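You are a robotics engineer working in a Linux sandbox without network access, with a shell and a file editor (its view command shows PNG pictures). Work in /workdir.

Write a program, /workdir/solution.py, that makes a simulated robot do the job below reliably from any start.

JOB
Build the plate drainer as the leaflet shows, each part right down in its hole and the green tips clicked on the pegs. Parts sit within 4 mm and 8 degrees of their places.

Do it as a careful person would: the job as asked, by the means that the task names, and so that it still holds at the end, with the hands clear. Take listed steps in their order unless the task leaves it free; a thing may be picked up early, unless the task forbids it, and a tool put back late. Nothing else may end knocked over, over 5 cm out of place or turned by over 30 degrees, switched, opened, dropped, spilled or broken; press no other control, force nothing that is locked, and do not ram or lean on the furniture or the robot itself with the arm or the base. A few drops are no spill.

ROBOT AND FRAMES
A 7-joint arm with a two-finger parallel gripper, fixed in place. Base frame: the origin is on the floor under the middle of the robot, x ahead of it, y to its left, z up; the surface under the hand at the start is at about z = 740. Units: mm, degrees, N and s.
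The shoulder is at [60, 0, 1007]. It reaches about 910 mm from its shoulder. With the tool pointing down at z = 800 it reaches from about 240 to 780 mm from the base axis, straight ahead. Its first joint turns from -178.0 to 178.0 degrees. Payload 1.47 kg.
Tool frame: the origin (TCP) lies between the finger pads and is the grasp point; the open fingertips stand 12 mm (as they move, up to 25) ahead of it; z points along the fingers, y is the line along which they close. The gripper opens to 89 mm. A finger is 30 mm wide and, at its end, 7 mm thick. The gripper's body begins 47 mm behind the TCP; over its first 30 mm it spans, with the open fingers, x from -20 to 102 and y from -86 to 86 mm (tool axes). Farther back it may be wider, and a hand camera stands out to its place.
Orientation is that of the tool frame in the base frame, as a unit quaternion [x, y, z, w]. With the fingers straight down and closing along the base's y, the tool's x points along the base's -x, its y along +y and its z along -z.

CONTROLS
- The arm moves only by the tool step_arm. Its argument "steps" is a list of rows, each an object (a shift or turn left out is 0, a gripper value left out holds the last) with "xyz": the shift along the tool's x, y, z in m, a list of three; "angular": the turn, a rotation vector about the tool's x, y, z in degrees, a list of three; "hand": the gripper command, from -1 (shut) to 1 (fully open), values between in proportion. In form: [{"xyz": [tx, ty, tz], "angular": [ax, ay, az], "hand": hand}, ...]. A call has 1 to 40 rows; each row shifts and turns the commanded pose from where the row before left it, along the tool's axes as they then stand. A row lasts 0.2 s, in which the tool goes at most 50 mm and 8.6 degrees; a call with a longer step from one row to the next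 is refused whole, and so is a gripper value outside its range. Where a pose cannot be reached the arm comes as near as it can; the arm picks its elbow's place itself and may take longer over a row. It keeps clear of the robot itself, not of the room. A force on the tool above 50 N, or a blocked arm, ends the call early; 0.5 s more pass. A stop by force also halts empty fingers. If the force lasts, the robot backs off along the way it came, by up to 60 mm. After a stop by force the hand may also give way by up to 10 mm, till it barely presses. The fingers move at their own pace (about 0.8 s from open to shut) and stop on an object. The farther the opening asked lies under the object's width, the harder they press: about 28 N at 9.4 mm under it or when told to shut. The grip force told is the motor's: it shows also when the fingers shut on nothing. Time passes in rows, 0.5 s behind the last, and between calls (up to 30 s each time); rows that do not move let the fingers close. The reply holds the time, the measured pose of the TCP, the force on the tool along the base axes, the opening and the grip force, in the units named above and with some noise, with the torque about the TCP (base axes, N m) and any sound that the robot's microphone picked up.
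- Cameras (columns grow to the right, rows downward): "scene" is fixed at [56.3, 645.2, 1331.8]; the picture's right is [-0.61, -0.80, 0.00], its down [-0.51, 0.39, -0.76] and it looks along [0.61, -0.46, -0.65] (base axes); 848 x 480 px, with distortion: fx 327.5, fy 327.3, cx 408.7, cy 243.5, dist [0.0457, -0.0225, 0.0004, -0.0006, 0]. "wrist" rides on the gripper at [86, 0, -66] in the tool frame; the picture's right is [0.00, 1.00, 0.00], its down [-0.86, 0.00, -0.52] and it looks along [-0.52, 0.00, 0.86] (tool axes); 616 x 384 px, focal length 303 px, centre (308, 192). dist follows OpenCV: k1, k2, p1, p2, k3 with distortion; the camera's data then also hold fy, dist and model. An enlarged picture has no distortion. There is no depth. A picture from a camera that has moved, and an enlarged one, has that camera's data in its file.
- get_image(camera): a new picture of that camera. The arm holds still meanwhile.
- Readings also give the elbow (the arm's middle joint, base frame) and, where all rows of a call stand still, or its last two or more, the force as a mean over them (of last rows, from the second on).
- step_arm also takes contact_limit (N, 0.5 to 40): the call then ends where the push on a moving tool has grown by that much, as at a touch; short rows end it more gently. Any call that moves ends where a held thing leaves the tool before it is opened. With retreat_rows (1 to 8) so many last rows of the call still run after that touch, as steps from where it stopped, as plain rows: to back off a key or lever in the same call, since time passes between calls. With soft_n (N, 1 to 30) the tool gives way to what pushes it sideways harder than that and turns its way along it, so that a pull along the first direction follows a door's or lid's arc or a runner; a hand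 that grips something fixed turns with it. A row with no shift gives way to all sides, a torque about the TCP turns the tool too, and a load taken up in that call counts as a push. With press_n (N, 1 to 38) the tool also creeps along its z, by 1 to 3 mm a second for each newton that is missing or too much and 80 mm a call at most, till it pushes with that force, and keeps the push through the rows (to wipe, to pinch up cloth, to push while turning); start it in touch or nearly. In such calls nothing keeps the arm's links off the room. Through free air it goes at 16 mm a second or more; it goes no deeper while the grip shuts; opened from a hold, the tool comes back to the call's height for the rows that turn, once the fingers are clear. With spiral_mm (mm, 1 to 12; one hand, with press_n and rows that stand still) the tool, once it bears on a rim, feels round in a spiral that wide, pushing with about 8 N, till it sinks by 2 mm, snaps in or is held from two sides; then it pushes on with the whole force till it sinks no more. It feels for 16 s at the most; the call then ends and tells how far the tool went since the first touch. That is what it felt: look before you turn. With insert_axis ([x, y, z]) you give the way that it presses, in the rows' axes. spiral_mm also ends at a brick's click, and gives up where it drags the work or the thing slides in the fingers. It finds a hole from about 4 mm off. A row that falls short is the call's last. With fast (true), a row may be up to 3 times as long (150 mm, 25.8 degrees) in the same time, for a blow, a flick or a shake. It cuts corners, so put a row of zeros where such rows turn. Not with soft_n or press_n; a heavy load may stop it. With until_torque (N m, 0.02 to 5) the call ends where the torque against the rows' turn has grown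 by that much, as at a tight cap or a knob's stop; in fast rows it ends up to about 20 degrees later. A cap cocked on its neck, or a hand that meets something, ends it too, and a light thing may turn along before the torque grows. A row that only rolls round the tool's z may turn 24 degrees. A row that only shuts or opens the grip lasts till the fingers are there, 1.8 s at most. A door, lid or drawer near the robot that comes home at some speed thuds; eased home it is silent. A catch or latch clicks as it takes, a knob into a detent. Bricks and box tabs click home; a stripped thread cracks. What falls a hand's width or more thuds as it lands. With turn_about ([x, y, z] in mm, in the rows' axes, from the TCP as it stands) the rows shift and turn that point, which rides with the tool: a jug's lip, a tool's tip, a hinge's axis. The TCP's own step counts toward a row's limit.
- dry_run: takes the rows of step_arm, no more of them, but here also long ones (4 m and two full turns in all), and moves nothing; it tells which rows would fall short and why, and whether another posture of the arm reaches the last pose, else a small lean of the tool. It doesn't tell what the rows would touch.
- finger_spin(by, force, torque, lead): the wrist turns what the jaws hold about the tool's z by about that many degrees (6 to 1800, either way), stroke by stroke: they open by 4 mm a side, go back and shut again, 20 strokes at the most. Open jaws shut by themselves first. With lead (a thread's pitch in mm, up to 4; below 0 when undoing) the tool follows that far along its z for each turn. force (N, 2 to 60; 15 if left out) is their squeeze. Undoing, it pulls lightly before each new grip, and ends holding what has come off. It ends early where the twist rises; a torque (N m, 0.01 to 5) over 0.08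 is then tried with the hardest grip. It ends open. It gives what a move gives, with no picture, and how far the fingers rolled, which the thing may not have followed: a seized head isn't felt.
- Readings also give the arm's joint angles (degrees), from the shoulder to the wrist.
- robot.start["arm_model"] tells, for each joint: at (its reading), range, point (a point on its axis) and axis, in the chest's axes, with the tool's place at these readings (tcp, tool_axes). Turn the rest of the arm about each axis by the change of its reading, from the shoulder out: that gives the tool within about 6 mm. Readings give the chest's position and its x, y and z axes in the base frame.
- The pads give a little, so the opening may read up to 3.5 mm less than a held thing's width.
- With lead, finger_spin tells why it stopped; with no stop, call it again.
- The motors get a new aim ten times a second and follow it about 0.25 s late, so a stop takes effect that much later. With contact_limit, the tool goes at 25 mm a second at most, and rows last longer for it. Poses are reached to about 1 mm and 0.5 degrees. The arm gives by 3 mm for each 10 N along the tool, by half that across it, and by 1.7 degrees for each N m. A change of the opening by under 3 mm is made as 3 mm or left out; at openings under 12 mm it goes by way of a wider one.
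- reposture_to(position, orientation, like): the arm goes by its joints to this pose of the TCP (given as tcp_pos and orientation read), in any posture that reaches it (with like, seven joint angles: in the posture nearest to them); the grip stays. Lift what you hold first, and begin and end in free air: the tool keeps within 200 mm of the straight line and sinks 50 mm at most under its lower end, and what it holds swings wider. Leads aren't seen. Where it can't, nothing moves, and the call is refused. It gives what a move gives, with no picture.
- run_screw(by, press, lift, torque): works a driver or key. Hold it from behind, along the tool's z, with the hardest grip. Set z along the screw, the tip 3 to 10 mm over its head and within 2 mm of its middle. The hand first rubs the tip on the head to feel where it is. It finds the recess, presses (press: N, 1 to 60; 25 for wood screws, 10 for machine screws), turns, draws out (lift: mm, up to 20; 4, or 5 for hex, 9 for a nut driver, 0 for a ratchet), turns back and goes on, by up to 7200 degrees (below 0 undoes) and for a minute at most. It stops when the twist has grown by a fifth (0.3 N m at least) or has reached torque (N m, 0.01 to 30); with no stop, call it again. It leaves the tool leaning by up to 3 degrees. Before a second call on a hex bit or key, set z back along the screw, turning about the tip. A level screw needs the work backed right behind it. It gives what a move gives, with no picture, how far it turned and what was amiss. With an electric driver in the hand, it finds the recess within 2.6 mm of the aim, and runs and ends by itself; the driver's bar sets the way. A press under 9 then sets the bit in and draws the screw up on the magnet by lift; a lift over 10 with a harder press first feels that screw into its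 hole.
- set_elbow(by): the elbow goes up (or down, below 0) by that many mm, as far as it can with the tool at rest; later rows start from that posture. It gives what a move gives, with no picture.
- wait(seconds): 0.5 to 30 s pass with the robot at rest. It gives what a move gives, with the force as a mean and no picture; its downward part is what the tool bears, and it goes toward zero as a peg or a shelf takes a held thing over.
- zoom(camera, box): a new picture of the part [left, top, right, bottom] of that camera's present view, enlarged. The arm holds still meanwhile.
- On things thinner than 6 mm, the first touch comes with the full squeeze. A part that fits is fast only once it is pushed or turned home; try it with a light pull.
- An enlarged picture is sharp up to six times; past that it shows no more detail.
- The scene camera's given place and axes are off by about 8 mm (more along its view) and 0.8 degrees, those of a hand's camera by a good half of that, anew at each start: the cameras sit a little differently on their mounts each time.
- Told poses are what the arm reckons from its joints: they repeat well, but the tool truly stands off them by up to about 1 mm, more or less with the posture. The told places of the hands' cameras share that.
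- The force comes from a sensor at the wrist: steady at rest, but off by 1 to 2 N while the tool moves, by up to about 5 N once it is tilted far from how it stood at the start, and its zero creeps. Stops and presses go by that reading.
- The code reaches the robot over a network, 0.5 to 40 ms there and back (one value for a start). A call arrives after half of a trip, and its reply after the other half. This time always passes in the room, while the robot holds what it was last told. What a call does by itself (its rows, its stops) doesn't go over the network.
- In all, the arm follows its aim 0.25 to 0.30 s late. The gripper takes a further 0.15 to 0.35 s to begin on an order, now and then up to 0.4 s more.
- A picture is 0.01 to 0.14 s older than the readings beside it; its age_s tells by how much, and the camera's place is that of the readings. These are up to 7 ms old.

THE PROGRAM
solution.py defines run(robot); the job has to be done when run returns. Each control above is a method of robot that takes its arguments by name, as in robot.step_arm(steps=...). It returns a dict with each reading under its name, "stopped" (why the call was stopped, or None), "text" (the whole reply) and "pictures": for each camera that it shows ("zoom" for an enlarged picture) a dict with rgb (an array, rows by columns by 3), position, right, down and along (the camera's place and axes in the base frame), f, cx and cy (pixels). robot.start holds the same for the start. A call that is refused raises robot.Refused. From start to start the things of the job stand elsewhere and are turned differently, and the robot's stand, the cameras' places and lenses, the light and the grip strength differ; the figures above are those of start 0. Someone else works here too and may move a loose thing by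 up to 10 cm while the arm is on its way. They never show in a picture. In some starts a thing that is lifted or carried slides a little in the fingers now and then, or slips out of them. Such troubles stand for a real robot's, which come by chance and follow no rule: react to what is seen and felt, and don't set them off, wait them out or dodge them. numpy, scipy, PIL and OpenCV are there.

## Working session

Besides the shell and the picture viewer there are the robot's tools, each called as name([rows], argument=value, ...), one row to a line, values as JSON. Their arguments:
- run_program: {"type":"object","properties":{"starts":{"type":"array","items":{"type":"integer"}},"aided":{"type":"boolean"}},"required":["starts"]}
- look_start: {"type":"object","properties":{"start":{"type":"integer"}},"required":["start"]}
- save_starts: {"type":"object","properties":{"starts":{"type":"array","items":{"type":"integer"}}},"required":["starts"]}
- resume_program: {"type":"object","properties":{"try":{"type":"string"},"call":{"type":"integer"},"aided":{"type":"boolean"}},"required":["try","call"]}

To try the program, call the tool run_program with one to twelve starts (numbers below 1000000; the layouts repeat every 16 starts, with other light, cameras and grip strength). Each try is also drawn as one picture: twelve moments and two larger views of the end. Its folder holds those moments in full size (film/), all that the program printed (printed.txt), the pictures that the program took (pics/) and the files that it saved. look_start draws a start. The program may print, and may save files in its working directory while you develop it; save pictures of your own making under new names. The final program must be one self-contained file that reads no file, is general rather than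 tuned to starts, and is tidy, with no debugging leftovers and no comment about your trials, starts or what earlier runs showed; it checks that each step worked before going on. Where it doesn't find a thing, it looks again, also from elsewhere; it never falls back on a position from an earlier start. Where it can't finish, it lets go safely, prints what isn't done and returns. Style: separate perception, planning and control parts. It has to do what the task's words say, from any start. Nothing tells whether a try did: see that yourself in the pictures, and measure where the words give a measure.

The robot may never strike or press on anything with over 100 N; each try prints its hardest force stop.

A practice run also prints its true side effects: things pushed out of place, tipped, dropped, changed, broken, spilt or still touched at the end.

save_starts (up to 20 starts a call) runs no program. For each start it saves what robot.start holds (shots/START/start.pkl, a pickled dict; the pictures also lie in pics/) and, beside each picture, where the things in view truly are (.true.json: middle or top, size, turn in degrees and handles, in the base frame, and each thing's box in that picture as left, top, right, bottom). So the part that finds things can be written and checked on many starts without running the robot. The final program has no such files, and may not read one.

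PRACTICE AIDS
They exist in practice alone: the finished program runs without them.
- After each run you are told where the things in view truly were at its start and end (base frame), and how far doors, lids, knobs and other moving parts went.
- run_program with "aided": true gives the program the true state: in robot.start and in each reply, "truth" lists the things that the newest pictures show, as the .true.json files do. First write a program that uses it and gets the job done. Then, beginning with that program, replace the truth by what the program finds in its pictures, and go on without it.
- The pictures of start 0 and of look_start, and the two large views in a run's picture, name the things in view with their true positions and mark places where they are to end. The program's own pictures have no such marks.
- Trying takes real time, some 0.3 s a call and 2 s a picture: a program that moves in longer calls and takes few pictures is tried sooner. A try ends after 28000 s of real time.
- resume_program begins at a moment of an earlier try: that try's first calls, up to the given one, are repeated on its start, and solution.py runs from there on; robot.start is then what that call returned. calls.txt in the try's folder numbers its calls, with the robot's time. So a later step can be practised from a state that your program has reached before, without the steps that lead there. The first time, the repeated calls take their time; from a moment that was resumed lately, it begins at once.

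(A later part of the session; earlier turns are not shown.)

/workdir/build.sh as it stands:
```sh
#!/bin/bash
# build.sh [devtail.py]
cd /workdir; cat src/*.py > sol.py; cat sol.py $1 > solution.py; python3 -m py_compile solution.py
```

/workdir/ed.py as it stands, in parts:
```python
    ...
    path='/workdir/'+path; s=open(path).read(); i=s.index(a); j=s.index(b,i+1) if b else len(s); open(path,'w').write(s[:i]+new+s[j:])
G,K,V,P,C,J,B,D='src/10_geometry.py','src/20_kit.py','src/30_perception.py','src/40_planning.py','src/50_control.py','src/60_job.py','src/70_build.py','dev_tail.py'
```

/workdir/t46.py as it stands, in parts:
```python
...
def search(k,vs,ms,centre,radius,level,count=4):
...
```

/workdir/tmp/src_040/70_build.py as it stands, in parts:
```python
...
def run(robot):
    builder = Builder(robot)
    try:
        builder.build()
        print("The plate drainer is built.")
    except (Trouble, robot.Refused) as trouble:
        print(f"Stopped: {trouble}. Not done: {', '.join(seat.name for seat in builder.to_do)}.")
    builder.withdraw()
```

```bash
cd /workdir && sed -n 331,620p src/30_perception.py
```

```text
        matches = [(view, match_edges(kind, view, pose, reach, floor)) for view in views]
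        matches = [(origin(view.pose), *match) for view, match in matches if match]
        if not matches:
            return Fit(kind, pose, 0.0, 0)
        start = inverse(pose)
        for _ in range(3):
            away = inverse(frame) @ pose @ inverse(prior) @ frame
            matrix, pull = np.diag(stiffness), -stiffness * np.r_[origin(away), turn_of(away)]
            shares = []
            for eye, points, planes, weights, found, scale in matches:
                points = place(pose @ start, points)
                gaps = ((points - eye) * planes).sum(1)
                levers = np.radians(np.cross(points - origin(frame), planes))
                rows = np.hstack([planes @ frame[:3, :3], levers @ frame[:3, :3]])
                noise = 0.12 + 0.4 * scale
                trust = found * weights * 60 / kind.outline.weight.sum() / noise ** 2
                trust = trust / (1 + (gaps / max(noise, reach / 3)) ** 2)
                matrix += rows.T @ (rows * trust[:, None])
                pull -= rows.T @ (gaps * trust)
                shares.append(((found * weights * np.exp(-(gaps / noise / 2.5) ** 2)).sum(), weights.sum()))
            step = np.linalg.solve(matrix, pull)
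            pose = frame @ shift(step[:3]) @ turn(step[3:]) @ inverse(frame) @ pose
    met, seen = np.array(shares).T
    quality = met.sum() / seen.sum() * colour_support(kind, views, pose, floor)
    return Fit(kind, pose, quality, int((met > 0.1 * kind.outline.weight.sum()).sum()))


def home_in(rate, kind, poses, blur, freedom, frame=None, tries=160, shrink=0.75):
    """Random search round one or more rough poses, ever finer; freedom weighs the three shifts and turns."""
    random = np.random.default_rng(0)
    scales = np.array(freedom, float) * np.repeat([0.8, np.degrees(0.8 / kind.size)], 3)
    while blur > 0.9:
        centre = shift(place(poses, kind.middle))[..., None, :, :] if frame is None else frame
        steps = random.normal(size=(tries, 6)) * scales * blur
        steps[0] = 0
        trials = centre @ shift(steps[:, :3]) @ turn(steps[:, 3:]) @ inverse(centre) @ poses[..., None, :, :]
        best = rate(trials, blur).argmax(-1)
        poses = np.take_along_axis(trials, best[..., None, None, None], -3)[..., 0, :, :]
        blur *= shrink
    return poses


def best_fit(kind, views, guesses, blur, spread, floor=None, frame=None, prior=None, reaches=(2.0, 1.2, 0.8)):
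    """The fit from the most promising of many guesses."""
    rate = partial(agreement, kind, views, floor=floor)
    guess = guesses[rate(guesses, blur).argmax()]
    pose = home_in(rate, kind, guess, blur, np.minimum(1, np.array(spread) / (6, 6, 6, 8, 8, 8)), frame)
    return refine(kind, views, pose, spread, frame, guess if prior is None else prior, floor, reaches)


def wire_evidence(kind, view, poses):
    """For each sample of a hoop's centre line: how much of it shows as wire, and how much would be in sight.
    Edge on, any straight line would pass for a hoop, so such a view counts little."""
    _, pixels, normals, weights = view.expect(kind.wire, poses)
    found = view.sample(view.wires(kind.finish), pixels) * (normals[..., 0] - 1j * normals[..., 1]) ** 2
    facing = abs((unit(origin(view.pose) - place(poses, kind.middle)) * poses[..., :3, 1]).sum(-1))
    weights = weights * np.clip(facing / 0.4, 0.1, 1)[..., None]
    return weights * np.maximum(found.real, 0), weights


def wire_shares(kind, views, poses):
    """How much of a hoop's centre line shows as wire. Its weakest quarter counts extra, and what is
    seldom seen counts less."""
    met, seen = np.sum([wire_evidence(kind, view, poses) for view in views], axis=0)
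    seen += 0.15 * len(views) * kind.wire.weight
    quarters = [a.sum(-1) / b.sum(-1) for a, b in zip(np.array_split(met, 4, -1), np.array_split(seen, 4, -1))]
    return np.mean(quarters, axis=0) + np.min(quarters, axis=0) / 2


def fit_wires(kind, views, guesses, freedom=(1, 1, 1, 1, 1, 1)):
    """Fits a hoop's centre line from each guess, as shiny wire may show no clear edges; the best first."""
    poses = home_in(lambda trials, _: wire_shares(kind, views, trials), kind, guesses, 12.0, np.divide(freedom, 3),
                    tries=max(50, 400 // len(guesses)), shrink=0.85)
    shown = sum(wire_evidence(kind, view, poses)[0].sum(-1) > 0.15 * kind.wire.weight.sum() for view in views)
    fits = [Fit(kind, *values) for values in zip(poses, wire_shares(kind, views, poses), shown)]
    return sorted(fits, key=lambda fit: -fit.quality)


def in_colour(kind, views, points, slack):
    """Which points lie in the kind's colour, give or take slack mm, in most views that show them."""
    hits, seen = np.zeros(points.shape[:-1]), np.zeros(points.shape[:-1])
    for view in views:
        size = 2 * int(slack * view.focal / np.median(length(points - origin(view.pose))) + 0.5) + 1
        pixels = view.project(points)
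        shown = view.sample(view.clear(), pixels)
        hits += shown * (view.sample(cv2.dilate(view.colour(kind.colour), np.ones((size, size))), pixels) > 0.5)
        seen += shown
    return (hits >= min(2, len(views))) & (hits > 0.6 * seen)


def resting_poses(kind, views, spots, stance, yaws):
    """The ways the part may rest at the spots, as far as its colour allows."""
    if kind.colour and len(spots):
        spots = spots[in_colour(kind, views, spots + place(stance, kind.middle), 4.0)]
    poses = (shift(spots)[:, None] @ turn(Z, yaws) @ stance).reshape(-1, 4, 4)
    if kind.colour and len(poses):
        poses = poses[in_colour(kind, views, place(poses, kind.marks), 4.0).all(1)]
    return poses


class Block:
    """A block of space. Each cell tells whether the pictures speak for a kind of part there (above 0) or against."""
    STEP = 3.0

    def __init__(self, kind, views, low, high):
        marks = [np.arange(a, b, self.STEP) for a, b in zip(low, high)]
        points, votes = lattice(*marks), 0.0
        for view in views:
            share = abs(view.wires(kind.finish)) if kind.wire else view.colour(kind.colour)
            votes = votes + view.sample((share - 0.4) * view.clear(), view.project(points)) / len(views)
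        self.low, self.votes = low, votes.reshape([len(mark) for mark in marks]).astype(np.float32)
        self.votes[[0, -1]] = self.votes[:, [0, -1]] = self.votes[:, :, [0, 1, -1]] = -0.4
        self.widened = (self.votes + maximum_filter(self.votes, 3)) / 2

    def support(self, points):
        """The mean vote for each set of points."""
        cells = np.clip(((points - self.low) / self.STEP + 0.5).astype(np.int32), 0, np.array(self.votes.shape) - 1)
        return self.widened[cells[..., 0], cells[..., 1], cells[..., 2]].mean(-1)

    def shanks(self, count):
        """Frames on the best supported short straight lines; z runs along them."""
        smooth = gaussian_filter(self.votes, 0.8)
        peaks = np.argwhere((smooth == maximum_filter(smooth, 3)) & (self.votes > 0.05))
        seeds = self.low + self.STEP * peaks[np.argsort(-smooth[tuple(peaks.T)])[:5 * count]]
        heights = (np.arange(400) + 0.5) / 400
        ways = place(turn(Z, np.arange(400) * 137.5), X) * np.sqrt(1 - heights ** 2)[:, None] + np.outer(heights, Z)
        lines = self.support(seeds[:, None, None] + ways[:, None] * span(-24, 24, 6)[:, None])
        best = np.argsort(-lines.max(1, initial=-1))[:count]
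        return [shift(seeds[index]) @ turn(swing(Z, ways[lines[index].argmax()])) for index in best]


def askew_poses(kind, views, low, high):
    """The likeliest ways in which a part with a shank could lie anyhow within these bounds."""
    block, rolls = Block(kind, views, low, high), turn(Z, [0] if kind.round else np.arange(0, 360, 6))
    ways = (np.concatenate([rolls, rolls @ DOWN])[:, None] @ shift(-kind.shank)).reshape(-1, 4, 4)
    points = place(ways, kind.wire.point[::2] if kind.wire else np.outer(span(0, kind.height, 4), Z))
    found = []
    for shank in block.shanks(120):
        votes = block.support(place(shank, points))
        found += [(votes[index], shank @ ways[index]) for index in np.argsort(-votes)[:3]]
    return np.reshape([pose for _, pose in sorted(found, key=lambda pair: -pair[0])], (-1, 4, 4))


def discover(kind, views, guesses, blur, count, floor=None, askew=False):
    """Fits at the most promising places among many guesses, the best first. At each place, the
    different ways to lie or stand compete."""
    if not len(guesses):
        return []
    scores, middles, axes = agreement(kind, views, guesses, blur, floor), place(guesses, kind.middle), axis_z(guesses)
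    spread = (8, 8, 8, 10, 10, 10) if askew else (8, 8, 1.0, 2, 2, 15) if kind.round else (8, 8, 1.0, 4, 4, 8)
    fits = []
    while len(fits) < count and scores.max() > 0.1:
        near = length(middles - middles[scores.argmax()]) < max(14.0, 3 * blur)
        enough, rivals = 0.6 * scores.max(), []
        open_ = near.copy()
        while len(rivals) < 4 and (open_ & (scores > enough)).any():
            best = np.where(open_, scores, -1).argmax()
            rivals.append(best_fit(kind, views, guesses[best][None], blur, spread, floor))
            open_ &= angle_between(axes, axes[best]) > 50
        fits.append(max(rivals, key=lambda fit: fit.quality))
        scores[near] = 0
    return sorted(fits, key=lambda fit: -fit.quality)


def is_reversed(kind, views, pose):
    """Whether the pictures show a part's bore at the other end than this pose has it; the outline hardly tells."""
    bore, vote = kind.bore, 0.0
    for height, way in ((0.0, -1), (kind.height, 1)) if bore else ():
        for view in views:
            facing = way * unit(origin(view.pose) - place(pose, height * Z)) @ axis_z(pose)
            rim, *inside = (view.sample(view.rgb, view.project(place(pose, circle(radius, height, 24)))).sum(-1)
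                            for radius in (bore.outer, bore.inner, bore.inner * 2 / 3, bore.inner / 3))
            hollow = np.clip((1 - np.percentile(inside, 15) / (np.median(rim) + 3) - bore.gloom) / 0.15, -1, 1)
            vote += max(0.0, facing - 0.15) * hollow * (1 if height == bore.end else -1)
    return vote < 0


def with_foot_near(kind, pose, spot):
    """A peg's ends look alike: its foot is taken to be the end that is nearer to the spot."""
    ends = (pose, pose @ kind.inverted) if kind is PEG else (pose,)
    return min(ends, key=lambda end: length(origin(end) - spot))


def fit_at_rest(kind, views, pose):
    """Fits a part that stands or lies at about that pose."""
    frame, near = shift(place(pose, kind.middle)), span(-6, 6, 2)
    spread = (4, 4, 0.4, 0.7, 0.7, 0.01 if abs(axis_z(pose)[2]) > 0.9 and kind.round else 5)
    return best_fit(kind, views, variants(pose, frame, near, near), 1.5, spread)


def fit_in_holder(kind, views, pose):
    """Fits a part that stands in a holder at about that pose; a hoop has room to lean there."""
    frame, near = pose @ shift(HOLDER_HEIGHT / 2 * Z), span(-4, 4, 2)
    leans, spread = ([0], (4, 4, 0.4, 0.7, 0.7, 0.01)) if kind.round else (span(-12, 12, 1.5), (2, 2, 0.5, 4, 0.7, 1))
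    return best_fit(kind, views, variants(pose, frame, near, near, about_x=leans), 1.5, spread,
                    origin(pose)[2] + HOLDER_HEIGHT, frame)


def fit_in_seat(kind, views, home, pivot, floor, rise):
    """Fits a part that may lean about the pivot, and stand proud of its home pose by up to rise."""
    leans = span(-4, 4, 2)
    guesses = variants(home, pivot, z=span(0, rise, 2), about_x=leans, about_y=leans if kind.round else [0])
    spread = (0.7, 0.7, 0.2 + rise / 3, *((1.5, 1.5, 0.01) if kind.round else (3, 1, 0.2)))
    searched = best_fit(kind, views, guesses, 1.5, spread, floor, pivot, home)
    direct = refine(kind, views, home, spread, pivot, floor=floor, reaches=(4.0, 3.0, 2.0, 1.2, 0.8))
    return searched if searched.quality > direct.quality + 0.02 else direct


def fit_in_hand(kind, views, expected, pads, doubt, squeeze):
    """Fits a held part: where it is expected, its height doubted by so many mm, or else wherever it may have
    slid. The pads' frame has x along the rod held and y across the pads, which leave it no play about z.
    They narrow the part by a share of its width, the squeeze."""
    squashed = inverse(expected) @ pads @ np.diag([1, 1 - squeeze, 1 + squeeze / 4, 1]) @ inverse(pads) @ expected
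    expected = expected @ squashed
    shifts = np.where(abs(pads[2, :3]) > 0.7, doubt, (2.0, 0.8, 2.0))
    turns = np.array([0.01 if kind.round else 4, 3, 0.4 if kind in HELD_UPRIGHT else 1.5])
    freedom = np.minimum(1, np.r_[shifts / 2, turns / 3])
    rough = home_in(partial(agreement, kind, views), kind, expected, 2.5, freedom, pads)
    fit = max((refine(kind, views, pose, np.r_[shifts, turns], pads, expected) for pose in (expected, rough)),
              key=lambda fit: fit.quality)
    # A peg that has slid along itself still fits well, as its sides make up most of its outline.
    sure, steps = (0.9, 8) if kind is PEG else (0.8, 4)
    for doubtful, way, swung, blur in ((sure, 3, 21, 2.5), (0.6, 4, 60, 4.0)):
        if fit.quality < doubtful:
            lengthwise, sideways = (np.arange(-count, count + 1) * way for count in (steps, 4))
            swings = np.linspace(-swung, swung, 15 if swung < 30 else 21)
            guesses = variants(expected, pads, lengthwise, [0], sideways, [0] if kind.round else swings, swings)
            slid = best_fit(kind, views, guesses, blur, (4, 0.8, 4, *(turns * (1, 2, 1))), frame=pads)
            fit = slid if slid.quality > fit.quality + 0.1 else fit
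    fit.pose = fit.pose @ inverse(squashed)
    return fit


def find_racked_hoops(views, guesses, floor):
    """Fits of the hoops in their rack. A clear one shows where the row runs; of the row's slots,
    those that look most like tall hoops hold these."""
    kinds, near = (TALL_HOOP, LOW_HOOP), (-3, 0, 3)
    count, rows = KIT[TALL_HOOP] + KIT[LOW_HOOP], []

    def run_totals(scores):
        return np.convolve(np.max(scores, 1), np.ones(count), "valid")

    def promise(slots):
        return run_totals([[agreement(kind, views, variants(slot, slot, near, near, about_x=span(-9, 9, 3)), 2.0,
                                      floor).max() for kind in kinds] for slot in slots]).max()

    for anchor in discover(LOW_HOOP, views, guesses, 3.0, 3, floor):
        row = shift(origin(anchor.pose)) @ turn(Z, heading(anchor.pose[:3, 0]))
        rows.append(row @ shift(np.outer(np.arange(1 - count, count) * RACK_PITCH, Y)))
    if not rows:
        return []
    fits = [[fit_in_holder(kind, views, slot) for kind in kinds] for slot in max(rows, key=promise)]
    scores = np.array([[fit.quality * (fit.views >= 2) for fit in pair] for pair in fits])
    filled = run_totals(scores).argmax() + np.arange(count)
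    tall_first = filled[np.argsort(scores[filled] @ (-1, 1))]
    if scores[filled].max(1).mean() < GOOD_FIT:
        return []
    return [fits[slot][rank >= KIT[TALL_HOOP]] for rank, slot in enumerate(tall_first)]


def find_board_again(views, board):
    """Fits the board, which may have been pushed a little or else a long way."""
    fits = []
    for way, angle, blur in ((12, 4, 2.0), (105, 16, 5.0)):
        moves = lattice(span(-way, way, blur), span(-way, way, blur), [0], span(-angle, angle, blur / 2))
        guesses = board @ shift(moves[:, :3]) @ turn(Z, moves[:, 3])
        fits.append(best_fit(BOARD, views, guesses, blur, (6, 6, 0.1, 0.01, 0.01, 3)))
    return fits[1] if fits[1].quality > fits[0].quality + 0.1 else fits[0]


def find_mat(views, board):
    guesses = board @ shift(lattice(span(-64, 64, 8), span(-80, 80, 8), [-BOARD_THICKNESS]))
    return best_fit(MAT, views, guesses, 6.0, (10, 10, 0.1, 0.01, 0.01, 1), reaches=(8, 5, 3, 2))


def find_leaflet(views, board):
    places = lattice(span(130, 270, 14), span(-160, 160, 16), [-BOARD_THICKNESS - 5], span(-110, -70, 5))
    guesses = board @ shift(places[:, :3]) @ turn(Z, places[:, 3]) @ turn(X, LEAFLET_SLOPE)
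    return best_fit(LEAFLET, views, guesses, 8.0, (12, 12, 1, 1, 1, 5), reaches=(8, 5, 3, 2))
```

```bash
cd /workdir && ./build.sh && python3 - <<'P'
import ast,re,collections
s=open('solution.py').read(); t=ast.parse(s)
print('lines',s.count('\n'),'long',[i+1 for i,l in enumerate(s.split('\n')) if len(l)>120], 'trailing',[i+1 for i,l in enumerate(s.split('\n')) if l!=l.rstrip()])
words=collections.Counter(re.findall(r'[A-Za-z_]\w*',s))
defs=set()
for n in ast.walk(t):
    if isinstance(n,(ast.FunctionDef,ast.ClassDef)): defs.add(n.name)
    if isinstance(n,ast.alias): defs.add((n.asname or n.name))
    if isinstance(n,ast.Attribute) and isinstance(n.ctx,ast.Store): defs.add(n.attr)
for n in t.body:
    if isinstance(n,ast.Assign):
        for x in ast.walk(n):
            if isinstance(x,ast.Name) and isinstance(x.ctx,ast.Store): defs.add(x.id)
loads=collections.Counter([n.id for n in ast.walk(t) if isinstance(n,ast.Name) and isinstance(n.ctx,ast.Load)]+[n.attr for n in ast.walk(t) if isinstance(n,ast.Attribute) and isinstance(n.ctx,ast.Load)])
print('unused',[d for d in defs if not loads[d] and not d.startswith('__')])
for f in ast.walk(t):
    if isinstance(f,ast.FunctionDef):
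        st={x.id for x in ast.walk(f) if isinstance(x,ast.Name) and isinstance(x.ctx,ast.Store)}|{a.arg for a in f.args.args}
        ld={x.id for x in ast.walk(f) if isinstance(x,ast.Name) and isinstance(x.ctx,ast.Load)}
        u=st-ld-{'_','self','cls'}
        if u: print(f.name,u)
print([l for l in s.split('\n') if re.search(r'print\(|open\(|pickle|truth',l)])
P
```

```text
lines 2341 long [] trailing []
unused ['run']
['        print("The plate drainer is built.")', '        print(f"Stopped: {trouble}. Not done: {\', \'.join(seat.name for seat in builder.to_do)}.")']
```

```bash
cd /workdir && python3 - <<'P'
p='src/70_build.py'; s=open(p).read()
old='''    except (Trouble, robot.Refused) as trouble:
        print('''
new='''    except Exception as trouble:  # whatever has gone wrong, the hand is to let go and withdraw
        print('''
assert old in s
open(p,'w').write(s.replace(old,new))
P
./build.sh && tail -12 solution.py && rm -rf tmp/src_041 && cp -r src tmp/src_041 && cp solution.py tmp/final_041.py
```

```text
            self.let_go()
        self.arm.move(shift(100 * Z) @ self.arm.aim)


def run(robot):
    builder = Builder(robot)
    try:
        builder.build()
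        print("The plate drainer is built.")
    except Exception as trouble:  # whatever has gone wrong, the hand is to let go and withdraw
        print(f"Stopped: {trouble}. Not done: {', '.join(seat.name for seat in builder.to_do)}.")
    builder.withdraw()
```

run_program(starts=[148,149,150,151,152,153,154,155,156,157,158,159])

```text
start 148: the program ran to its end; ended at 741 s after 462 calls; force stops 0; side effects: none; picture: runs/041_start148/film.png
truly, at the start (base frame, mm): tall plate hoop middle [93.0, 671.0, 804.0], turned -45.0 degrees; tall plate hoop middle [140.0, 624.0, 804.0], turned -45.0 degrees; tall plate hoop middle [163.0, 601.0, 804.0], turned -45.0 degrees; tall plate hoop middle [210.0, 554.0, 804.0], turned -45.0 degrees; low saucer hoop middle [119.0, 645.0, 788.0], turned -45.0 degrees; low saucer hoop middle [189.0, 575.0, 788.0], turned -45.0 degrees; low saucer hoop middle [235.0, 528.0, 788.0], turned -45.0 degrees; glass peg middle [513.0, 187.0, 807.0], turned -45.0 degrees; glass peg middle [552.0, 148.0, 807.0], turned -45.0 degrees; glass peg middle [592.0, 108.0, 807.0], turned -45.0 degrees; glass peg middle [631.0, 69.0, 807.0], turned -45.0 degrees; cutlery pot middle [592.0, 261.0, 797.0], turned 106.0 degrees; pot drain insert middle [720.0, 246.0, 809.0], turned -57.0 degrees; peg tip middle [398.0, 101.0, 751.0], turned 157.0 degrees; peg tip middle [499.0, 107.0, 761.0], turned -98.0 degrees; peg tip middle [501.0, -4.0, 749.0], turned -53.0 degrees
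truly, at the end (base frame, mm): tall plate hoop middle [326.0, 396.0, 812.0], turned -46.0 degrees; tall plate hoop middle [305.0, 417.0, 812.0], turned -45.0 degrees; tall plate hoop middle [283.0, 438.0, 812.0], turned -45.0 degrees; tall plate hoop middle [262.0, 460.0, 812.0], turned -45.0 degrees; low saucer hoop middle [390.0, 331.0, 796.0], turned -45.0 degrees; low saucer hoop middle [368.0, 353.0, 796.0], turned -45.0 degrees; low saucer hoop middle [347.0, 375.0, 796.0], turned 135.0 degrees; glass peg middle [355.0, 519.0, 815.0], turned 129.0 degrees; glass peg middle [413.0, 462.0, 815.0], turned 57.0 degrees; glass peg middle [469.0, 405.0, 815.0], turned -103.0 degrees; glass peg middle [525.0, 349.0, 815.0], turned 53.0 degrees; cutlery pot middle [446.0, 276.0, 805.0], turned 123.0 degrees; pot drain insert middle [446.0, 275.0, 821.0], turned -163.0 degrees; peg tip middle [413.0, 462.0, 872.0], turned 166.0 degrees; peg tip middle [469.0, 405.0, 871.0], turned -81.0 degrees; peg tip middle [355.0, 519.0, 872.0], turned 44.0 degrees
The plate drainer is built.

start 149: the program ran to its end; ended at 646 s after 429 calls; force stops 0; side effects: none; picture: runs/041_start149/film.png
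truly, at the start (base frame, mm): tall plate hoop middle [440.0, 558.0, 804.0], turned -90.0 degrees; tall plate hoop middle [440.0, 492.0, 804.0], turned -90.0 degrees; tall plate hoop middle [440.0, 459.0, 804.0], turned -90.0 degrees; tall plate hoop middle [440.0, 393.0, 804.0], turned -90.0 degrees; low saucer hoop middle [440.0, 522.0, 788.0], turned -90.0 degrees; low saucer hoop middle [440.0, 423.0, 788.0], turned -90.0 degrees; low saucer hoop middle [440.0, 357.0, 788.0], turned -90.0 degrees; glass peg middle [395.0, -80.0, 807.0], turned -90.0 degrees; glass peg middle [395.0, -136.0, 807.0], turned -90.0 degrees; glass peg middle [395.0, -192.0, 807.0], turned -90.0 degrees; glass peg middle [395.0, -248.0, 807.0], turned -90.0 degrees; cutlery pot middle [507.0, -186.0, 797.0], turned 89.0 degrees; pot drain insert middle [594.0, -136.0, 809.0], turned -162.0 degrees; peg tip middle [312.0, 0.0, 761.0], turned 146.0 degrees; peg tip middle [357.0, -101.0, 761.0], turned 135.0 degrees; peg tip middle [272.0, -202.0, 761.0], turned -18.0 degrees
truly, at the end (base frame, mm): tall plate hoop middle [410.0, 199.0, 812.0], turned -90.0 degrees; tall plate hoop middle [411.0, 230.0, 812.0], turned -90.0 degrees; tall plate hoop middle [411.0, 260.0, 812.0], turned -90.0 degrees; tall plate hoop middle [411.0, 290.0, 812.0], turned -90.0 degrees; low saucer hoop middle [411.0, 140.0, 796.0], turned -90.0 degrees; low saucer hoop middle [411.0, 110.0, 796.0], turned -90.0 degrees; low saucer hoop middle [411.0, 169.0, 796.0], turned 90.0 degrees; glass peg middle [518.0, 265.0, 815.0], turned 62.0 degrees; glass peg middle [518.0, 185.0, 815.0], turned -157.0 degrees; glass peg middle [518.0, 105.0, 815.0], turned 108.0 degrees; glass peg middle [518.0,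 25.0, 815.0], turned -172.0 degrees; cutlery pot middle [410.0, 30.0, 805.0], turned -176.0 degrees; pot drain insert middle [410.0, 30.0, 821.0], turned 170.0 degrees; peg tip middle [518.0, 265.0, 872.0], turned 180.0 degrees; peg tip middle [518.0, 185.0, 872.0], turned 151.0 degrees; peg tip middle [518.0, 106.0, 872.0], turned 48.0 degrees
The plate drainer is built.

start 150: the program ran to its end; ended at 807 s after 488 calls; force stops 0; side effects: none; picture: runs/041_start150/film.png
truly, at the start (base frame, mm): tall plate hoop middle [22.0, 741.0, 804.0], turned -45.0 degrees; tall plate hoop middle [69.0, 695.0, 804.0], turned -45.0 degrees; tall plate hoop middle [92.0, 671.0, 804.0], turned -45.0 degrees; tall plate hoop middle [139.0, 625.0, 804.0], turned -45.0 degrees; low saucer hoop middle [48.0, 716.0, 788.0], turned -45.0 degrees; low saucer hoop middle [118.0, 646.0, 788.0], turned -45.0 degrees; low saucer hoop middle [165.0, 599.0, 788.0], turned -45.0 degrees; glass peg middle [442.0, 258.0, 807.0], turned -45.0 degrees; glass peg middle [482.0, 218.0, 807.0], turned -45.0 degrees; glass peg middle [521.0, 179.0, 807.0], turned -45.0 degrees; glass peg middle [561.0, 139.0, 807.0], turned -45.0 degrees; cutlery pot middle [565.0, 306.0, 797.0], turned -150.0 degrees; pot drain insert middle [696.0, 432.0, 756.0], turned 130.0 degrees; peg tip middle [345.0, 238.0, 761.0], turned -74.0 degrees; peg tip middle [409.0, 126.0, 761.0], turned 70.0 degrees; peg tip middle [495.0, 158.0, 761.0], turned 49.0 degrees
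truly, at the end (base frame, mm): tall plate hoop middle [255.0, 467.0, 812.0], turned -45.0 degrees; tall plate hoop middle [234.0, 488.0, 812.0], turned -45.0 degrees; tall plate hoop middle [212.0, 510.0, 812.0], turned -45.0 degrees; tall plate hoop middle [191.0, 531.0, 812.0], turned -45.0 degrees; low saucer hoop middle [318.0, 405.0, 796.0], turned -45.0 degrees; low saucer hoop middle [298.0, 425.0, 796.0], turned -45.0 degrees; low saucer hoop middle [277.0, 446.0, 796.0], turned 135.0 degrees; glass peg middle [285.0, 589.0, 815.0], turned 20.0 degrees; glass peg middle [341.0, 533.0, 815.0], turned -80.0 degrees; glass peg middle [398.0, 476.0, 815.0], turned -88.0 degrees; glass peg middle [455.0, 419.0, 815.0], turned -69.0 degrees; cutlery pot middle [375.0, 348.0, 805.0], turned 28.0 degrees; pot drain insert middle [374.0, 349.0, 821.0], turned 6.0 degrees; peg tip middle [285.0, 589.0, 872.0], turned -149.0 degrees; peg tip middle [341.0, 533.0, 872.0], turned 19.0 degrees; peg tip middle [398.0, 476.0, 872.0], turned 52.0 degrees
The plate drainer is built.

start 151: the program ran to its end; ended at 573 s after 407 calls; force stops 0; side effects: none; picture: runs/041_start151/film.png
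truly, at the start (base frame, mm): tall plate hoop middle [22.0, 741.0, 804.0], turned -45.0 degrees; tall plate hoop middle [69.0, 695.0, 804.0], turned -45.0 degrees; tall plate hoop middle [92.0, 671.0, 804.0], turned -45.0 degrees; tall plate hoop middle [139.0, 625.0, 804.0], turned -45.0 degrees; low saucer hoop middle [48.0, 716.0, 788.0], turned -45.0 degrees; low saucer hoop middle [118.0, 646.0, 788.0], turned -45.0 degrees; low saucer hoop middle [165.0, 599.0, 788.0], turned -45.0 degrees; glass peg middle [442.0, 258.0, 807.0], turned -45.0 degrees; glass peg middle [482.0, 218.0, 807.0], turned -45.0 degrees; glass peg middle [521.0, 179.0, 807.0], turned -45.0 degrees; glass peg middle [561.0, 139.0, 807.0], turned -45.0 degrees; cutlery pot middle [514.0, 302.0, 797.0], turned -38.0 degrees; pot drain insert middle [625.0, 304.0, 809.0], turned 119.0 degrees; peg tip middle [312.0, 257.0, 761.0], turned 86.0 degrees; peg tip middle [425.0, 210.0, 761.0], turned -124.0 degrees; peg tip middle [507.0, 135.0, 761.0], turned -102.0 degrees
truly, at the end (base frame, mm): tall plate hoop middle [255.0, 466.0, 812.0], turned -45.0 degrees; tall plate hoop middle [234.0, 489.0, 812.0], turned -45.0 degrees; tall plate hoop middle [212.0, 508.0, 812.0], turned -45.0 degrees; tall plate hoop middle [191.0, 530.0, 812.0], turned -45.0 degrees; low saucer hoop middle [319.0, 403.0, 796.0], turned -45.0 degrees; low saucer hoop middle [296.0, 426.0, 796.0], turned -45.0 degrees; low saucer hoop middle [276.0, 445.0, 796.0], turned 135.0 degrees; glass peg middle [285.0, 589.0, 815.0], turned 92.0 degrees; glass peg middle [341.0, 533.0, 815.0], turned -7.0 degrees; glass peg middle [398.0, 476.0, 815.0], turned -2.0 degrees; glass peg middle [455.0, 419.0, 815.0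], turned -98.0 degrees; cutlery pot middle [375.0, 347.0, 805.0], turned -37.0 degrees; pot drain insert middle [375.0, 348.0, 821.0], turned 27.0 degrees; peg tip middle [285.0, 589.0, 872.0], turned 110.0 degrees; peg tip middle [341.0, 533.0, 872.0], turned -119.0 degrees; peg tip middle [398.0, 476.0, 872.0], turned 177.0 degrees
The plate drainer is built.

start 152: the program ran to its end; ended at 676 s after 464 calls; force stops 0; side effects: none; picture: runs/041_start152/film.png
truly, at the start (base frame, mm): tall plate hoop middle [93.0, 741.0, 804.0], turned -45.0 degrees; tall plate hoop middle [140.0, 695.0, 804.0], turned -45.0 degrees; tall plate hoop middle [163.0, 671.0, 804.0], turned -45.0 degrees; tall plate hoop middle [210.0, 625.0, 804.0], turned -45.0 degrees; low saucer hoop middle [119.0, 716.0, 788.0], turned -45.0 degrees; low saucer hoop middle [189.0, 646.0, 788.0], turned -45.0 degrees; low saucer hoop middle [235.0, 599.0, 788.0], turned -45.0 degrees; glass peg middle [513.0, 258.0, 807.0], turned -45.0 degrees; glass peg middle [552.0, 218.0, 807.0], turned -45.0 degrees; glass peg middle [592.0, 179.0, 807.0], turned -45.0 degrees; glass peg middle [631.0, 139.0, 807.0], turned -45.0 degrees; cutlery pot middle [651.0, 354.0, 797.0], turned 13.0 degrees; pot drain insert middle [736.0, 306.0, 809.0], turned -1.0 degrees; peg tip middle [451.0, 236.0, 761.0], turned -35.0 degrees; peg tip middle [507.0, 190.0, 761.0], turned -63.0 degrees; peg tip middle [523.0, 97.0, 761.0], turned 73.0 degrees
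truly, at the end (base frame, mm): tall plate hoop middle [326.0, 467.0, 812.0], turned -45.0 degrees; tall plate hoop middle [305.0, 488.0, 812.0], turned -45.0 degrees; tall plate hoop middle [283.0, 510.0, 812.0], turned -45.0 degrees; tall plate hoop middle [262.0, 531.0, 812.0], turned -45.0 degrees; low saucer hoop middle [389.0, 403.0, 796.0], turned -45.0 degrees; low saucer hoop middle [368.0, 424.0, 796.0], turned -45.0 degrees; low saucer hoop middle [347.0, 445.0, 796.0], turned 135.0 degrees; glass peg middle [356.0, 589.0, 815.0], turned 49.0 degrees; glass peg middle [412.0, 533.0, 815.0], turned -9.0 degrees; glass peg middle [469.0, 476.0, 815.0], turned -24.0 degrees; glass peg middle [525.0, 419.0, 815.0], turned -171.0 degrees; cutlery pot middle [445.0, 346.0, 805.0], turned -114.0 degrees; pot drain insert middle [444.0, 346.0, 821.0], turned 15.0 degrees; peg tip middle [356.0, 589.0, 872.0], turned -179.0 degrees; peg tip middle [412.0, 533.0, 872.0], turned -143.0 degrees; peg tip middle [469.0, 476.0, 871.0], turned -84.0 degrees
The plate drainer is built.

start 153: the program ran to its end; ended at 658 s after 425 calls; force stops 0; side effects: none; picture: runs/041_start153/film.png
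truly, at the start (base frame, mm): tall plate hoop middle [-13.0, 777.0, 804.0], turned -45.0 degrees; tall plate hoop middle [34.0, 730.0, 804.0], turned -45.0 degrees; tall plate hoop middle [57.0, 707.0, 804.0], turned -45.0 degrees; tall plate hoop middle [104.0, 660.0, 804.0], turned -45.0 degrees; low saucer hoop middle [13.0, 751.0, 788.0], turned -45.0 degrees; low saucer hoop middle [83.0, 681.0, 788.0], turned -45.0 degrees; low saucer hoop middle [129.0, 634.0, 788.0], turned -45.0 degrees; glass peg middle [407.0, 293.0, 807.0], turned -45.0 degrees; glass peg middle [446.0, 254.0, 807.0], turned -45.0 degrees; glass peg middle [486.0, 214.0, 807.0], turned -45.0 degrees; glass peg middle [525.0, 175.0, 807.0], turned -45.0 degrees; cutlery pot middle [527.0, 405.0, 797.0], turned -13.0 degrees; pot drain insert middle [580.0, 290.0, 809.0], turned -45.0 degrees; peg tip middle [274.0, 267.0, 761.0], turned -48.0 degrees; peg tip middle [327.0, 175.0, 751.0], turned 91.0 degrees; peg tip middle [450.0, 200.0, 761.0], turned -139.0 degrees
truly, at the end (base frame, mm): tall plate hoop middle [220.0, 502.0, 812.0], turned -45.0 degrees; tall plate hoop middle [198.0, 524.0, 812.0], turned -45.0 degrees; tall plate hoop middle [177.0, 545.0, 812.0], turned -45.0 degrees; tall plate hoop middle [156.0, 566.0, 812.0], turned -45.0 degrees; low saucer hoop middle [262.0, 458.0, 796.0], turned -45.0 degrees; low saucer hoop middle [240.0, 483.0, 796.0], turned -45.0 degrees; low saucer hoop middle [283.0, 439.0, 796.0], turned 135.0 degrees; glass peg middle [250.0, 624.0, 815.0], turned -4.0 degrees; glass peg middle [307.0, 568.0, 815.0], turned 64.0 degrees; glass peg middle [363.0, 511.0, 815.0], turned -171.0 degrees; glass peg middle [419.0, 454.0, 815.0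], turned -11.0 degrees; cutlery pot middle [339.0, 383.0, 805.0], turned -34.0 degrees; pot drain insert middle [339.0, 382.0, 821.0], turned -89.0 degrees; peg tip middle [250.0, 624.0, 872.0], turned -7.0 degrees; peg tip middle [307.0, 568.0, 872.0], turned 47.0 degrees; peg tip middle [363.0, 511.0, 872.0], turned 24.0 degrees
The plate drainer is built.

start 154: the program ran to its end; ended at 757 s after 482 calls; force stops 0; side effects: none; picture: runs/041_start154/film.png
truly, at the start (base frame, mm): tall plate hoop middle [93.0, 741.0, 804.0], turned -45.0 degrees; tall plate hoop middle [140.0, 695.0, 804.0], turned -45.0 degrees; tall plate hoop middle [163.0, 671.0, 804.0], turned -45.0 degrees; tall plate hoop middle [210.0, 625.0, 804.0], turned -45.0 degrees; low saucer hoop middle [119.0, 716.0, 788.0], turned -45.0 degrees; low saucer hoop middle [189.0, 646.0, 788.0], turned -45.0 degrees; low saucer hoop middle [235.0, 599.0, 788.0], turned -45.0 degrees; glass peg middle [513.0, 258.0, 807.0], turned -45.0 degrees; glass peg middle [552.0, 218.0, 807.0], turned -45.0 degrees; glass peg middle [592.0, 179.0, 807.0], turned -45.0 degrees; glass peg middle [631.0, 139.0, 807.0], turned -45.0 degrees; cutlery pot middle [615.0, 325.0, 797.0], turned -45.0 degrees; pot drain insert middle [765.0, 445.0, 756.0], turned -46.0 degrees; peg tip middle [417.0, 197.0, 761.0], turned 140.0 degrees; peg tip middle [474.0, 116.0, 761.0], turned 119.0 degrees; peg tip middle [520.0, 87.0, 761.0], turned -166.0 degrees
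truly, at the end (base frame, mm): tall plate hoop middle [326.0, 467.0, 812.0], turned -45.0 degrees; tall plate hoop middle [304.0, 488.0, 812.0], turned -45.0 degrees; tall plate hoop middle [283.0, 510.0, 812.0], turned -45.0 degrees; tall plate hoop middle [262.0, 531.0, 812.0], turned -45.0 degrees; low saucer hoop middle [389.0, 403.0, 796.0], turned -45.0 degrees; low saucer hoop middle [368.0, 424.0, 796.0], turned -45.0 degrees; low saucer hoop middle [346.0, 445.0, 796.0], turned 135.0 degrees; glass peg middle [355.0, 589.0, 815.0], turned 175.0 degrees; glass peg middle [525.0, 419.0, 815.0], turned 163.0 degrees; cutlery pot middle [445.0, 346.0, 805.0], turned -56.0 degrees; pot drain insert middle [445.0, 346.0, 821.0], turned -59.0 degrees; peg tip middle [355.0, 589.0, 871.0], turned 60.0 degrees; peg tip middle [412.0, 533.0, 872.0], turned -36.0 degrees; peg tip middle [468.0, 476.0, 872.0], turned -173.0 degrees; peg tip middle [525.0, 419.0, 872.0], turned -162.0 degrees; drainer base middle [393.0, 456.0, 763.0], turned -45.0 degrees
The plate drainer is built.

start 155: the program ran to its end; ended at 625 s after 414 calls; force stops 0; side effects: none; picture: runs/041_start155/film.png
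truly, at the start (base frame, mm): tall plate hoop middle [164.0, 671.0, 804.0], turned -45.0 degrees; tall plate hoop middle [210.0, 624.0, 804.0], turned -45.0 degrees; tall plate hoop middle [234.0, 601.0, 804.0], turned -45.0 degrees; tall plate hoop middle [280.0, 554.0, 804.0], turned -45.0 degrees; low saucer hoop middle [190.0, 645.0, 788.0], turned -45.0 degrees; low saucer hoop middle [260.0, 575.0, 788.0], turned -45.0 degrees; low saucer hoop middle [306.0, 528.0, 788.0], turned -45.0 degrees; glass peg middle [583.0, 187.0, 807.0], turned -45.0 degrees; glass peg middle [623.0, 148.0, 807.0], turned -45.0 degrees; glass peg middle [663.0, 108.0, 807.0], turned -45.0 degrees; glass peg middle [702.0, 69.0, 807.0], turned -45.0 degrees; cutlery pot middle [634.0, 252.0, 797.0], turned -133.0 degrees; pot drain insert middle [730.0, 158.0, 809.0], turned 161.0 degrees; peg tip middle [427.0, 123.0, 749.0], turned -47.0 degrees; peg tip middle [547.0, 49.0, 761.0], turned 67.0 degrees; peg tip middle [622.0, 29.0, 761.0], turned 133.0 degrees
truly, at the end (base frame, mm): tall plate hoop middle [397.0, 396.0, 812.0], turned -45.0 degrees; tall plate hoop middle [375.0, 418.0, 812.0], turned -45.0 degrees; tall plate hoop middle [354.0, 439.0, 812.0], turned -45.0 degrees; tall plate hoop middle [333.0, 460.0, 812.0], turned -45.0 degrees; low saucer hoop middle [460.0, 331.0, 796.0], turned -45.0 degrees; low saucer hoop middle [439.0, 353.0, 796.0], turned -45.0 degrees; low saucer hoop middle [418.0, 375.0, 796.0], turned 135.0 degrees; glass peg middle [426.0, 518.0, 815.0], turned 13.0 degrees; glass peg middle [483.0, 462.0, 815.0], turned -133.0 degrees; glass peg middle [539.0, 405.0, 815.0], turned -126.0 degrees; glass peg middle [596.0, 349.0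, 815.0], turned -137.0 degrees; cutlery pot middle [516.0, 276.0, 805.0], turned 109.0 degrees; pot drain insert middle [514.0, 275.0, 821.0], turned 171.0 degrees; peg tip middle [596.0, 349.0, 872.0], turned 164.0 degrees; peg tip middle [426.0, 518.0, 872.0], turned 122.0 degrees; peg tip middle [483.0, 462.0, 872.0], turned 163.0 degrees
The plate drainer is built.

start 156: the program ran to its end; ended at 646 s after 416 calls; force stops 0; side effects: none; picture: runs/041_start156/film.png
truly, at the start (base frame, mm): tall plate hoop middle [490.0, 558.0, 804.0], turned -90.0 degrees; tall plate hoop middle [490.0, 492.0, 804.0], turned -90.0 degrees; tall plate hoop middle [490.0, 459.0, 804.0], turned -90.0 degrees; tall plate hoop middle [490.0, 393.0, 804.0], turned -90.0 degrees; low saucer hoop middle [490.0, 522.0, 788.0], turned -90.0 degrees; low saucer hoop middle [490.0, 423.0, 788.0], turned -90.0 degrees; low saucer hoop middle [490.0, 357.0, 788.0], turned -90.0 degrees; glass peg middle [445.0, -80.0, 807.0], turned -90.0 degrees; glass peg middle [445.0, -136.0, 807.0], turned -90.0 degrees; glass peg middle [445.0, -192.0, 807.0], turned -90.0 degrees; glass peg middle [445.0, -248.0, 807.0], turned -90.0 degrees; cutlery pot middle [574.0, -86.0, 797.0], turned -73.0 degrees; pot drain insert middle [528.0, -221.0, 809.0], turned -179.0 degrees; peg tip middle [392.0, -118.0, 761.0], turned 93.0 degrees; peg tip middle [408.0, -163.0, 761.0], turned 163.0 degrees; peg tip middle [352.0, -198.0, 761.0], turned -153.0 degrees
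truly, at the end (base frame, mm): tall plate hoop middle [461.0, 200.0, 812.0], turned -90.0 degrees; tall plate hoop middle [461.0, 230.0, 812.0], turned -90.0 degrees; tall plate hoop middle [460.0, 260.0, 812.0], turned -90.0 degrees; tall plate hoop middle [461.0, 290.0, 812.0], turned -91.0 degrees; low saucer hoop middle [460.0, 110.0, 796.0], turned -90.0 degrees; low saucer hoop middle [460.0, 139.0, 796.0], turned -90.0 degrees; low saucer hoop middle [460.0, 170.0, 796.0], turned 90.0 degrees; glass peg middle [568.0, 265.0, 815.0], turned -163.0 degrees; glass peg middle [568.0, 185.0, 815.0], turned 145.0 degrees; glass peg middle [568.0, 105.0, 815.0], turned -81.0 degrees; glass peg middle [568.0, 25.0, 815.0], turned -92.0 degrees; cutlery pot middle [459.0, 31.0, 805.0], turned -76.0 degrees; pot drain insert middle [458.0, 31.0, 821.0], turned -14.0 degrees; peg tip middle [568.0, 265.0, 871.0], turned 55.0 degrees; peg tip middle [568.0, 185.0, 871.0], turned 153.0 degrees; peg tip middle [568.0, 105.0, 871.0], turned 53.0 degrees
The plate drainer is built.

start 157: the program ran to its end; ended at 729 s after 453 calls; force stops 0; side effects: none; picture: runs/041_start157/film.png
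truly, at the start (base frame, mm): tall plate hoop middle [490.0, 559.0, 804.0], turned -90.0 degrees; tall plate hoop middle [490.0, 493.0, 804.0], turned -90.0 degrees; tall plate hoop middle [490.0, 460.0, 804.0], turned -90.0 degrees; tall plate hoop middle [490.0, 394.0, 804.0], turned -90.0 degrees; low saucer hoop middle [490.0, 522.0, 788.0], turned -90.0 degrees; low saucer hoop middle [490.0, 423.0, 788.0], turned -90.0 degrees; low saucer hoop middle [490.0, 357.0, 788.0], turned -90.0 degrees; glass peg middle [445.0, -80.0, 807.0], turned -90.0 degrees; glass peg middle [445.0, -136.0, 807.0], turned -90.0 degrees; glass peg middle [445.0, -192.0, 807.0], turned -90.0 degrees; glass peg middle [445.0, -248.0, 807.0], turned -90.0 degrees; cutlery pot middle [636.0, -194.0, 797.0], turned -93.0 degrees; pot drain insert middle [596.0, -72.0, 809.0], turned 63.0 degrees; peg tip middle [294.0, -21.0, 749.0], turned -87.0 degrees; peg tip middle [305.0, -122.0, 751.0], turned -166.0 degrees; peg tip middle [332.0, -215.0, 761.0], turned 89.0 degrees
truly, at the end (base frame, mm): tall plate hoop middle [461.0, 200.0, 812.0], turned -90.0 degrees; tall plate hoop middle [460.0, 230.0, 812.0], turned -90.0 degrees; tall plate hoop middle [460.0, 260.0, 812.0], turned -90.0 degrees; tall plate hoop middle [460.0, 290.0, 812.0], turned -90.0 degrees; low saucer hoop middle [460.0, 110.0, 796.0], turned -90.0 degrees; low saucer hoop middle [460.0, 142.0, 796.0], turned -90.0 degrees; low saucer hoop middle [461.0, 170.0, 796.0], turned 90.0 degrees; glass peg middle [568.0, 265.0, 815.0], turned -50.0 degrees; glass peg middle [568.0, 186.0, 815.0], turned -38.0 degrees; glass peg middle [568.0, 106.0, 815.0], turned -48.0 degrees; glass peg middle [568.0,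 26.0, 815.0], turned -64.0 degrees; cutlery pot middle [460.0, 30.0, 805.0], turned -162.0 degrees; pot drain insert middle [460.0, 31.0, 821.0], turned -42.0 degrees; peg tip middle [568.0, 25.0, 872.0], turned 150.0 degrees; peg tip middle [568.0, 265.0, 872.0], turned -133.0 degrees; peg tip middle [568.0, 186.0, 872.0], turned 117.0 degrees
The plate drainer is built.

start 158: the program ran to its end; ended at 593 s after 411 calls; force stops 0; side effects: none; picture: runs/041_start158/film.png
truly, at the start (base frame, mm): tall plate hoop middle [22.0, 671.0, 804.0], turned -45.0 degrees; tall plate hoop middle [69.0, 624.0, 804.0], turned -45.0 degrees; tall plate hoop middle [92.0, 601.0, 804.0], turned -45.0 degrees; tall plate hoop middle [139.0, 554.0, 804.0], turned -45.0 degrees; low saucer hoop middle [48.0, 645.0, 788.0], turned -45.0 degrees; low saucer hoop middle [118.0, 575.0, 788.0], turned -45.0 degrees; low saucer hoop middle [165.0, 528.0, 788.0], turned -45.0 degrees; glass peg middle [442.0, 187.0, 807.0], turned -45.0 degrees; glass peg middle [482.0, 148.0, 807.0], turned -45.0 degrees; glass peg middle [521.0, 108.0, 807.0], turned -45.0 degrees; glass peg middle [561.0, 69.0, 807.0], turned -45.0 degrees; cutlery pot middle [564.0, 311.0, 797.0], turned -128.0 degrees; pot drain insert middle [633.0, 217.0, 809.0], turned -72.0 degrees; peg tip middle [351.0, 175.0, 761.0], turned -51.0 degrees; peg tip middle [386.0, 71.0, 761.0], turned -140.0 degrees; peg tip middle [482.0, 100.0, 761.0], turned 120.0 degrees
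truly, at the end (base frame, mm): tall plate hoop middle [255.0, 396.0, 812.0], turned -45.0 degrees; tall plate hoop middle [234.0, 418.0, 812.0], turned -45.0 degrees; tall plate hoop middle [213.0, 439.0, 812.0], turned -45.0 degrees; tall plate hoop middle [191.0, 460.0, 812.0], turned -45.0 degrees; low saucer hoop middle [319.0, 332.0, 796.0], turned -45.0 degrees; low saucer hoop middle [296.0, 355.0, 796.0], turned -45.0 degrees; low saucer hoop middle [276.0, 375.0, 796.0], turned 135.0 degrees; glass peg middle [285.0, 519.0, 815.0], turned 55.0 degrees; glass peg middle [341.0, 462.0, 815.0], turned -47.0 degrees; glass peg middle [398.0, 405.0, 815.0], turned -5.0 degrees; glass peg middle [455.0, 349.0, 815.0], turned 31.0 degrees; cutlery pot middle [375.0, 275.0, 805.0], turned 127.0 degrees; pot drain insert middle [375.0, 275.0, 821.0], turned -152.0 degrees; peg tip middle [285.0, 519.0, 872.0], turned -73.0 degrees; peg tip middle [341.0, 462.0, 872.0], turned 156.0 degrees; peg tip middle [398.0, 405.0, 871.0], turned 76.0 degrees
The plate drainer is built.

start 159: the program ran to its end; ended at 639 s after 449 calls; force stops 0; side effects: none; picture: runs/041_start159/film.png
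truly, at the start (base frame, mm): tall plate hoop middle [58.0, 635.0, 804.0], turned -45.0 degrees; tall plate hoop middle [104.0, 589.0, 804.0], turned -45.0 degrees; tall plate hoop middle [128.0, 565.0, 804.0], turned -45.0 degrees; tall plate hoop middle [174.0, 519.0, 804.0], turned -45.0 degrees; low saucer hoop middle [83.0, 610.0, 788.0], turned -45.0 degrees; low saucer hoop middle [153.0, 540.0, 788.0], turned -45.0 degrees; low saucer hoop middle [200.0, 493.0, 788.0], turned -45.0 degrees; glass peg middle [477.0, 152.0, 807.0], turned -45.0 degrees; glass peg middle [517.0, 112.0, 807.0], turned -45.0 degrees; glass peg middle [557.0, 73.0, 807.0], turned -45.0 degrees; glass peg middle [596.0, 33.0, 807.0], turned -45.0 degrees; cutlery pot middle [580.0, 249.0, 797.0], turned 118.0 degrees; pot drain insert middle [712.0, 190.0, 809.0], turned 99.0 degrees; peg tip middle [339.0, 114.0, 761.0], turned 149.0 degrees; peg tip middle [424.0, 64.0, 761.0], turned 30.0 degrees; peg tip middle [479.0, 27.0, 761.0], turned -121.0 degrees
truly, at the end (base frame, mm): tall plate hoop middle [291.0, 361.0, 812.0], turned -45.0 degrees; tall plate hoop middle [269.0, 382.0, 812.0], turned -45.0 degrees; tall plate hoop middle [248.0, 404.0, 812.0], turned -45.0 degrees; tall plate hoop middle [227.0, 425.0, 812.0], turned -45.0 degrees; low saucer hoop middle [353.0, 297.0, 796.0], turned -45.0 degrees; low saucer hoop middle [333.0, 319.0, 796.0], turned -45.0 degrees; low saucer hoop middle [311.0, 339.0, 796.0], turned 135.0 degrees; glass peg middle [434.0, 369.0, 815.0], turned -79.0 degrees; glass peg middle [490.0, 313.0, 815.0], turned -74.0 degrees; cutlery pot middle [411.0, 240.0, 805.0], turned -126.0 degrees; pot drain insert middle [410.0, 241.0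, 821.0], turned -80.0 degrees; peg tip middle [320.0, 484.0, 872.0], turned 164.0 degrees; peg tip middle [377.0, 426.0, 872.0], turned -164.0 degrees; peg tip middle [434.0, 369.0, 872.0], turned 0.0 degrees; peg tip middle [490.0, 313.0, 872.0], turned 111.0 degrees; drainer base middle [357.0, 350.0, 763.0], turned -45.0 degrees
The plate drainer is built.
```

```bash
cd /workdir && ls runs/041_start148 runs/041_start148/film && python3 -c "
from PIL import Image
print(Image.open('runs/041_start148/film.png').size)
import glob
for f in sorted(glob.glob('runs/041_start148/film/*'))[-4:]:
    try: print(f, Image.open(f).size)
    except Exception as e: print(f)
"; ls runs/041_start148/pics | tail -5
```

```text
runs/041_start148:
calls.txt
film
film.png
pics
printed.txt
solution.py

runs/041_start148/film:
00_0s.png
01_27s.png
02_73s.png
03_113s.png
04_148s.png
05_190s.png
06_249s.png
07_317s.png
08_395s.png
09_491s.png
10_608s.png
11_741s.png
(1280, 1000)
runs/041_start148/film/08_395s.png (640, 400)
runs/041_start148/film/09_491s.png (640, 400)
runs/041_start148/film/10_608s.png (640, 400)
runs/041_start148/film/11_741s.png (640, 400)
494_zoom.png
495_wrist.json
495_wrist.png
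505_zoom.json
505_zoom.png
```

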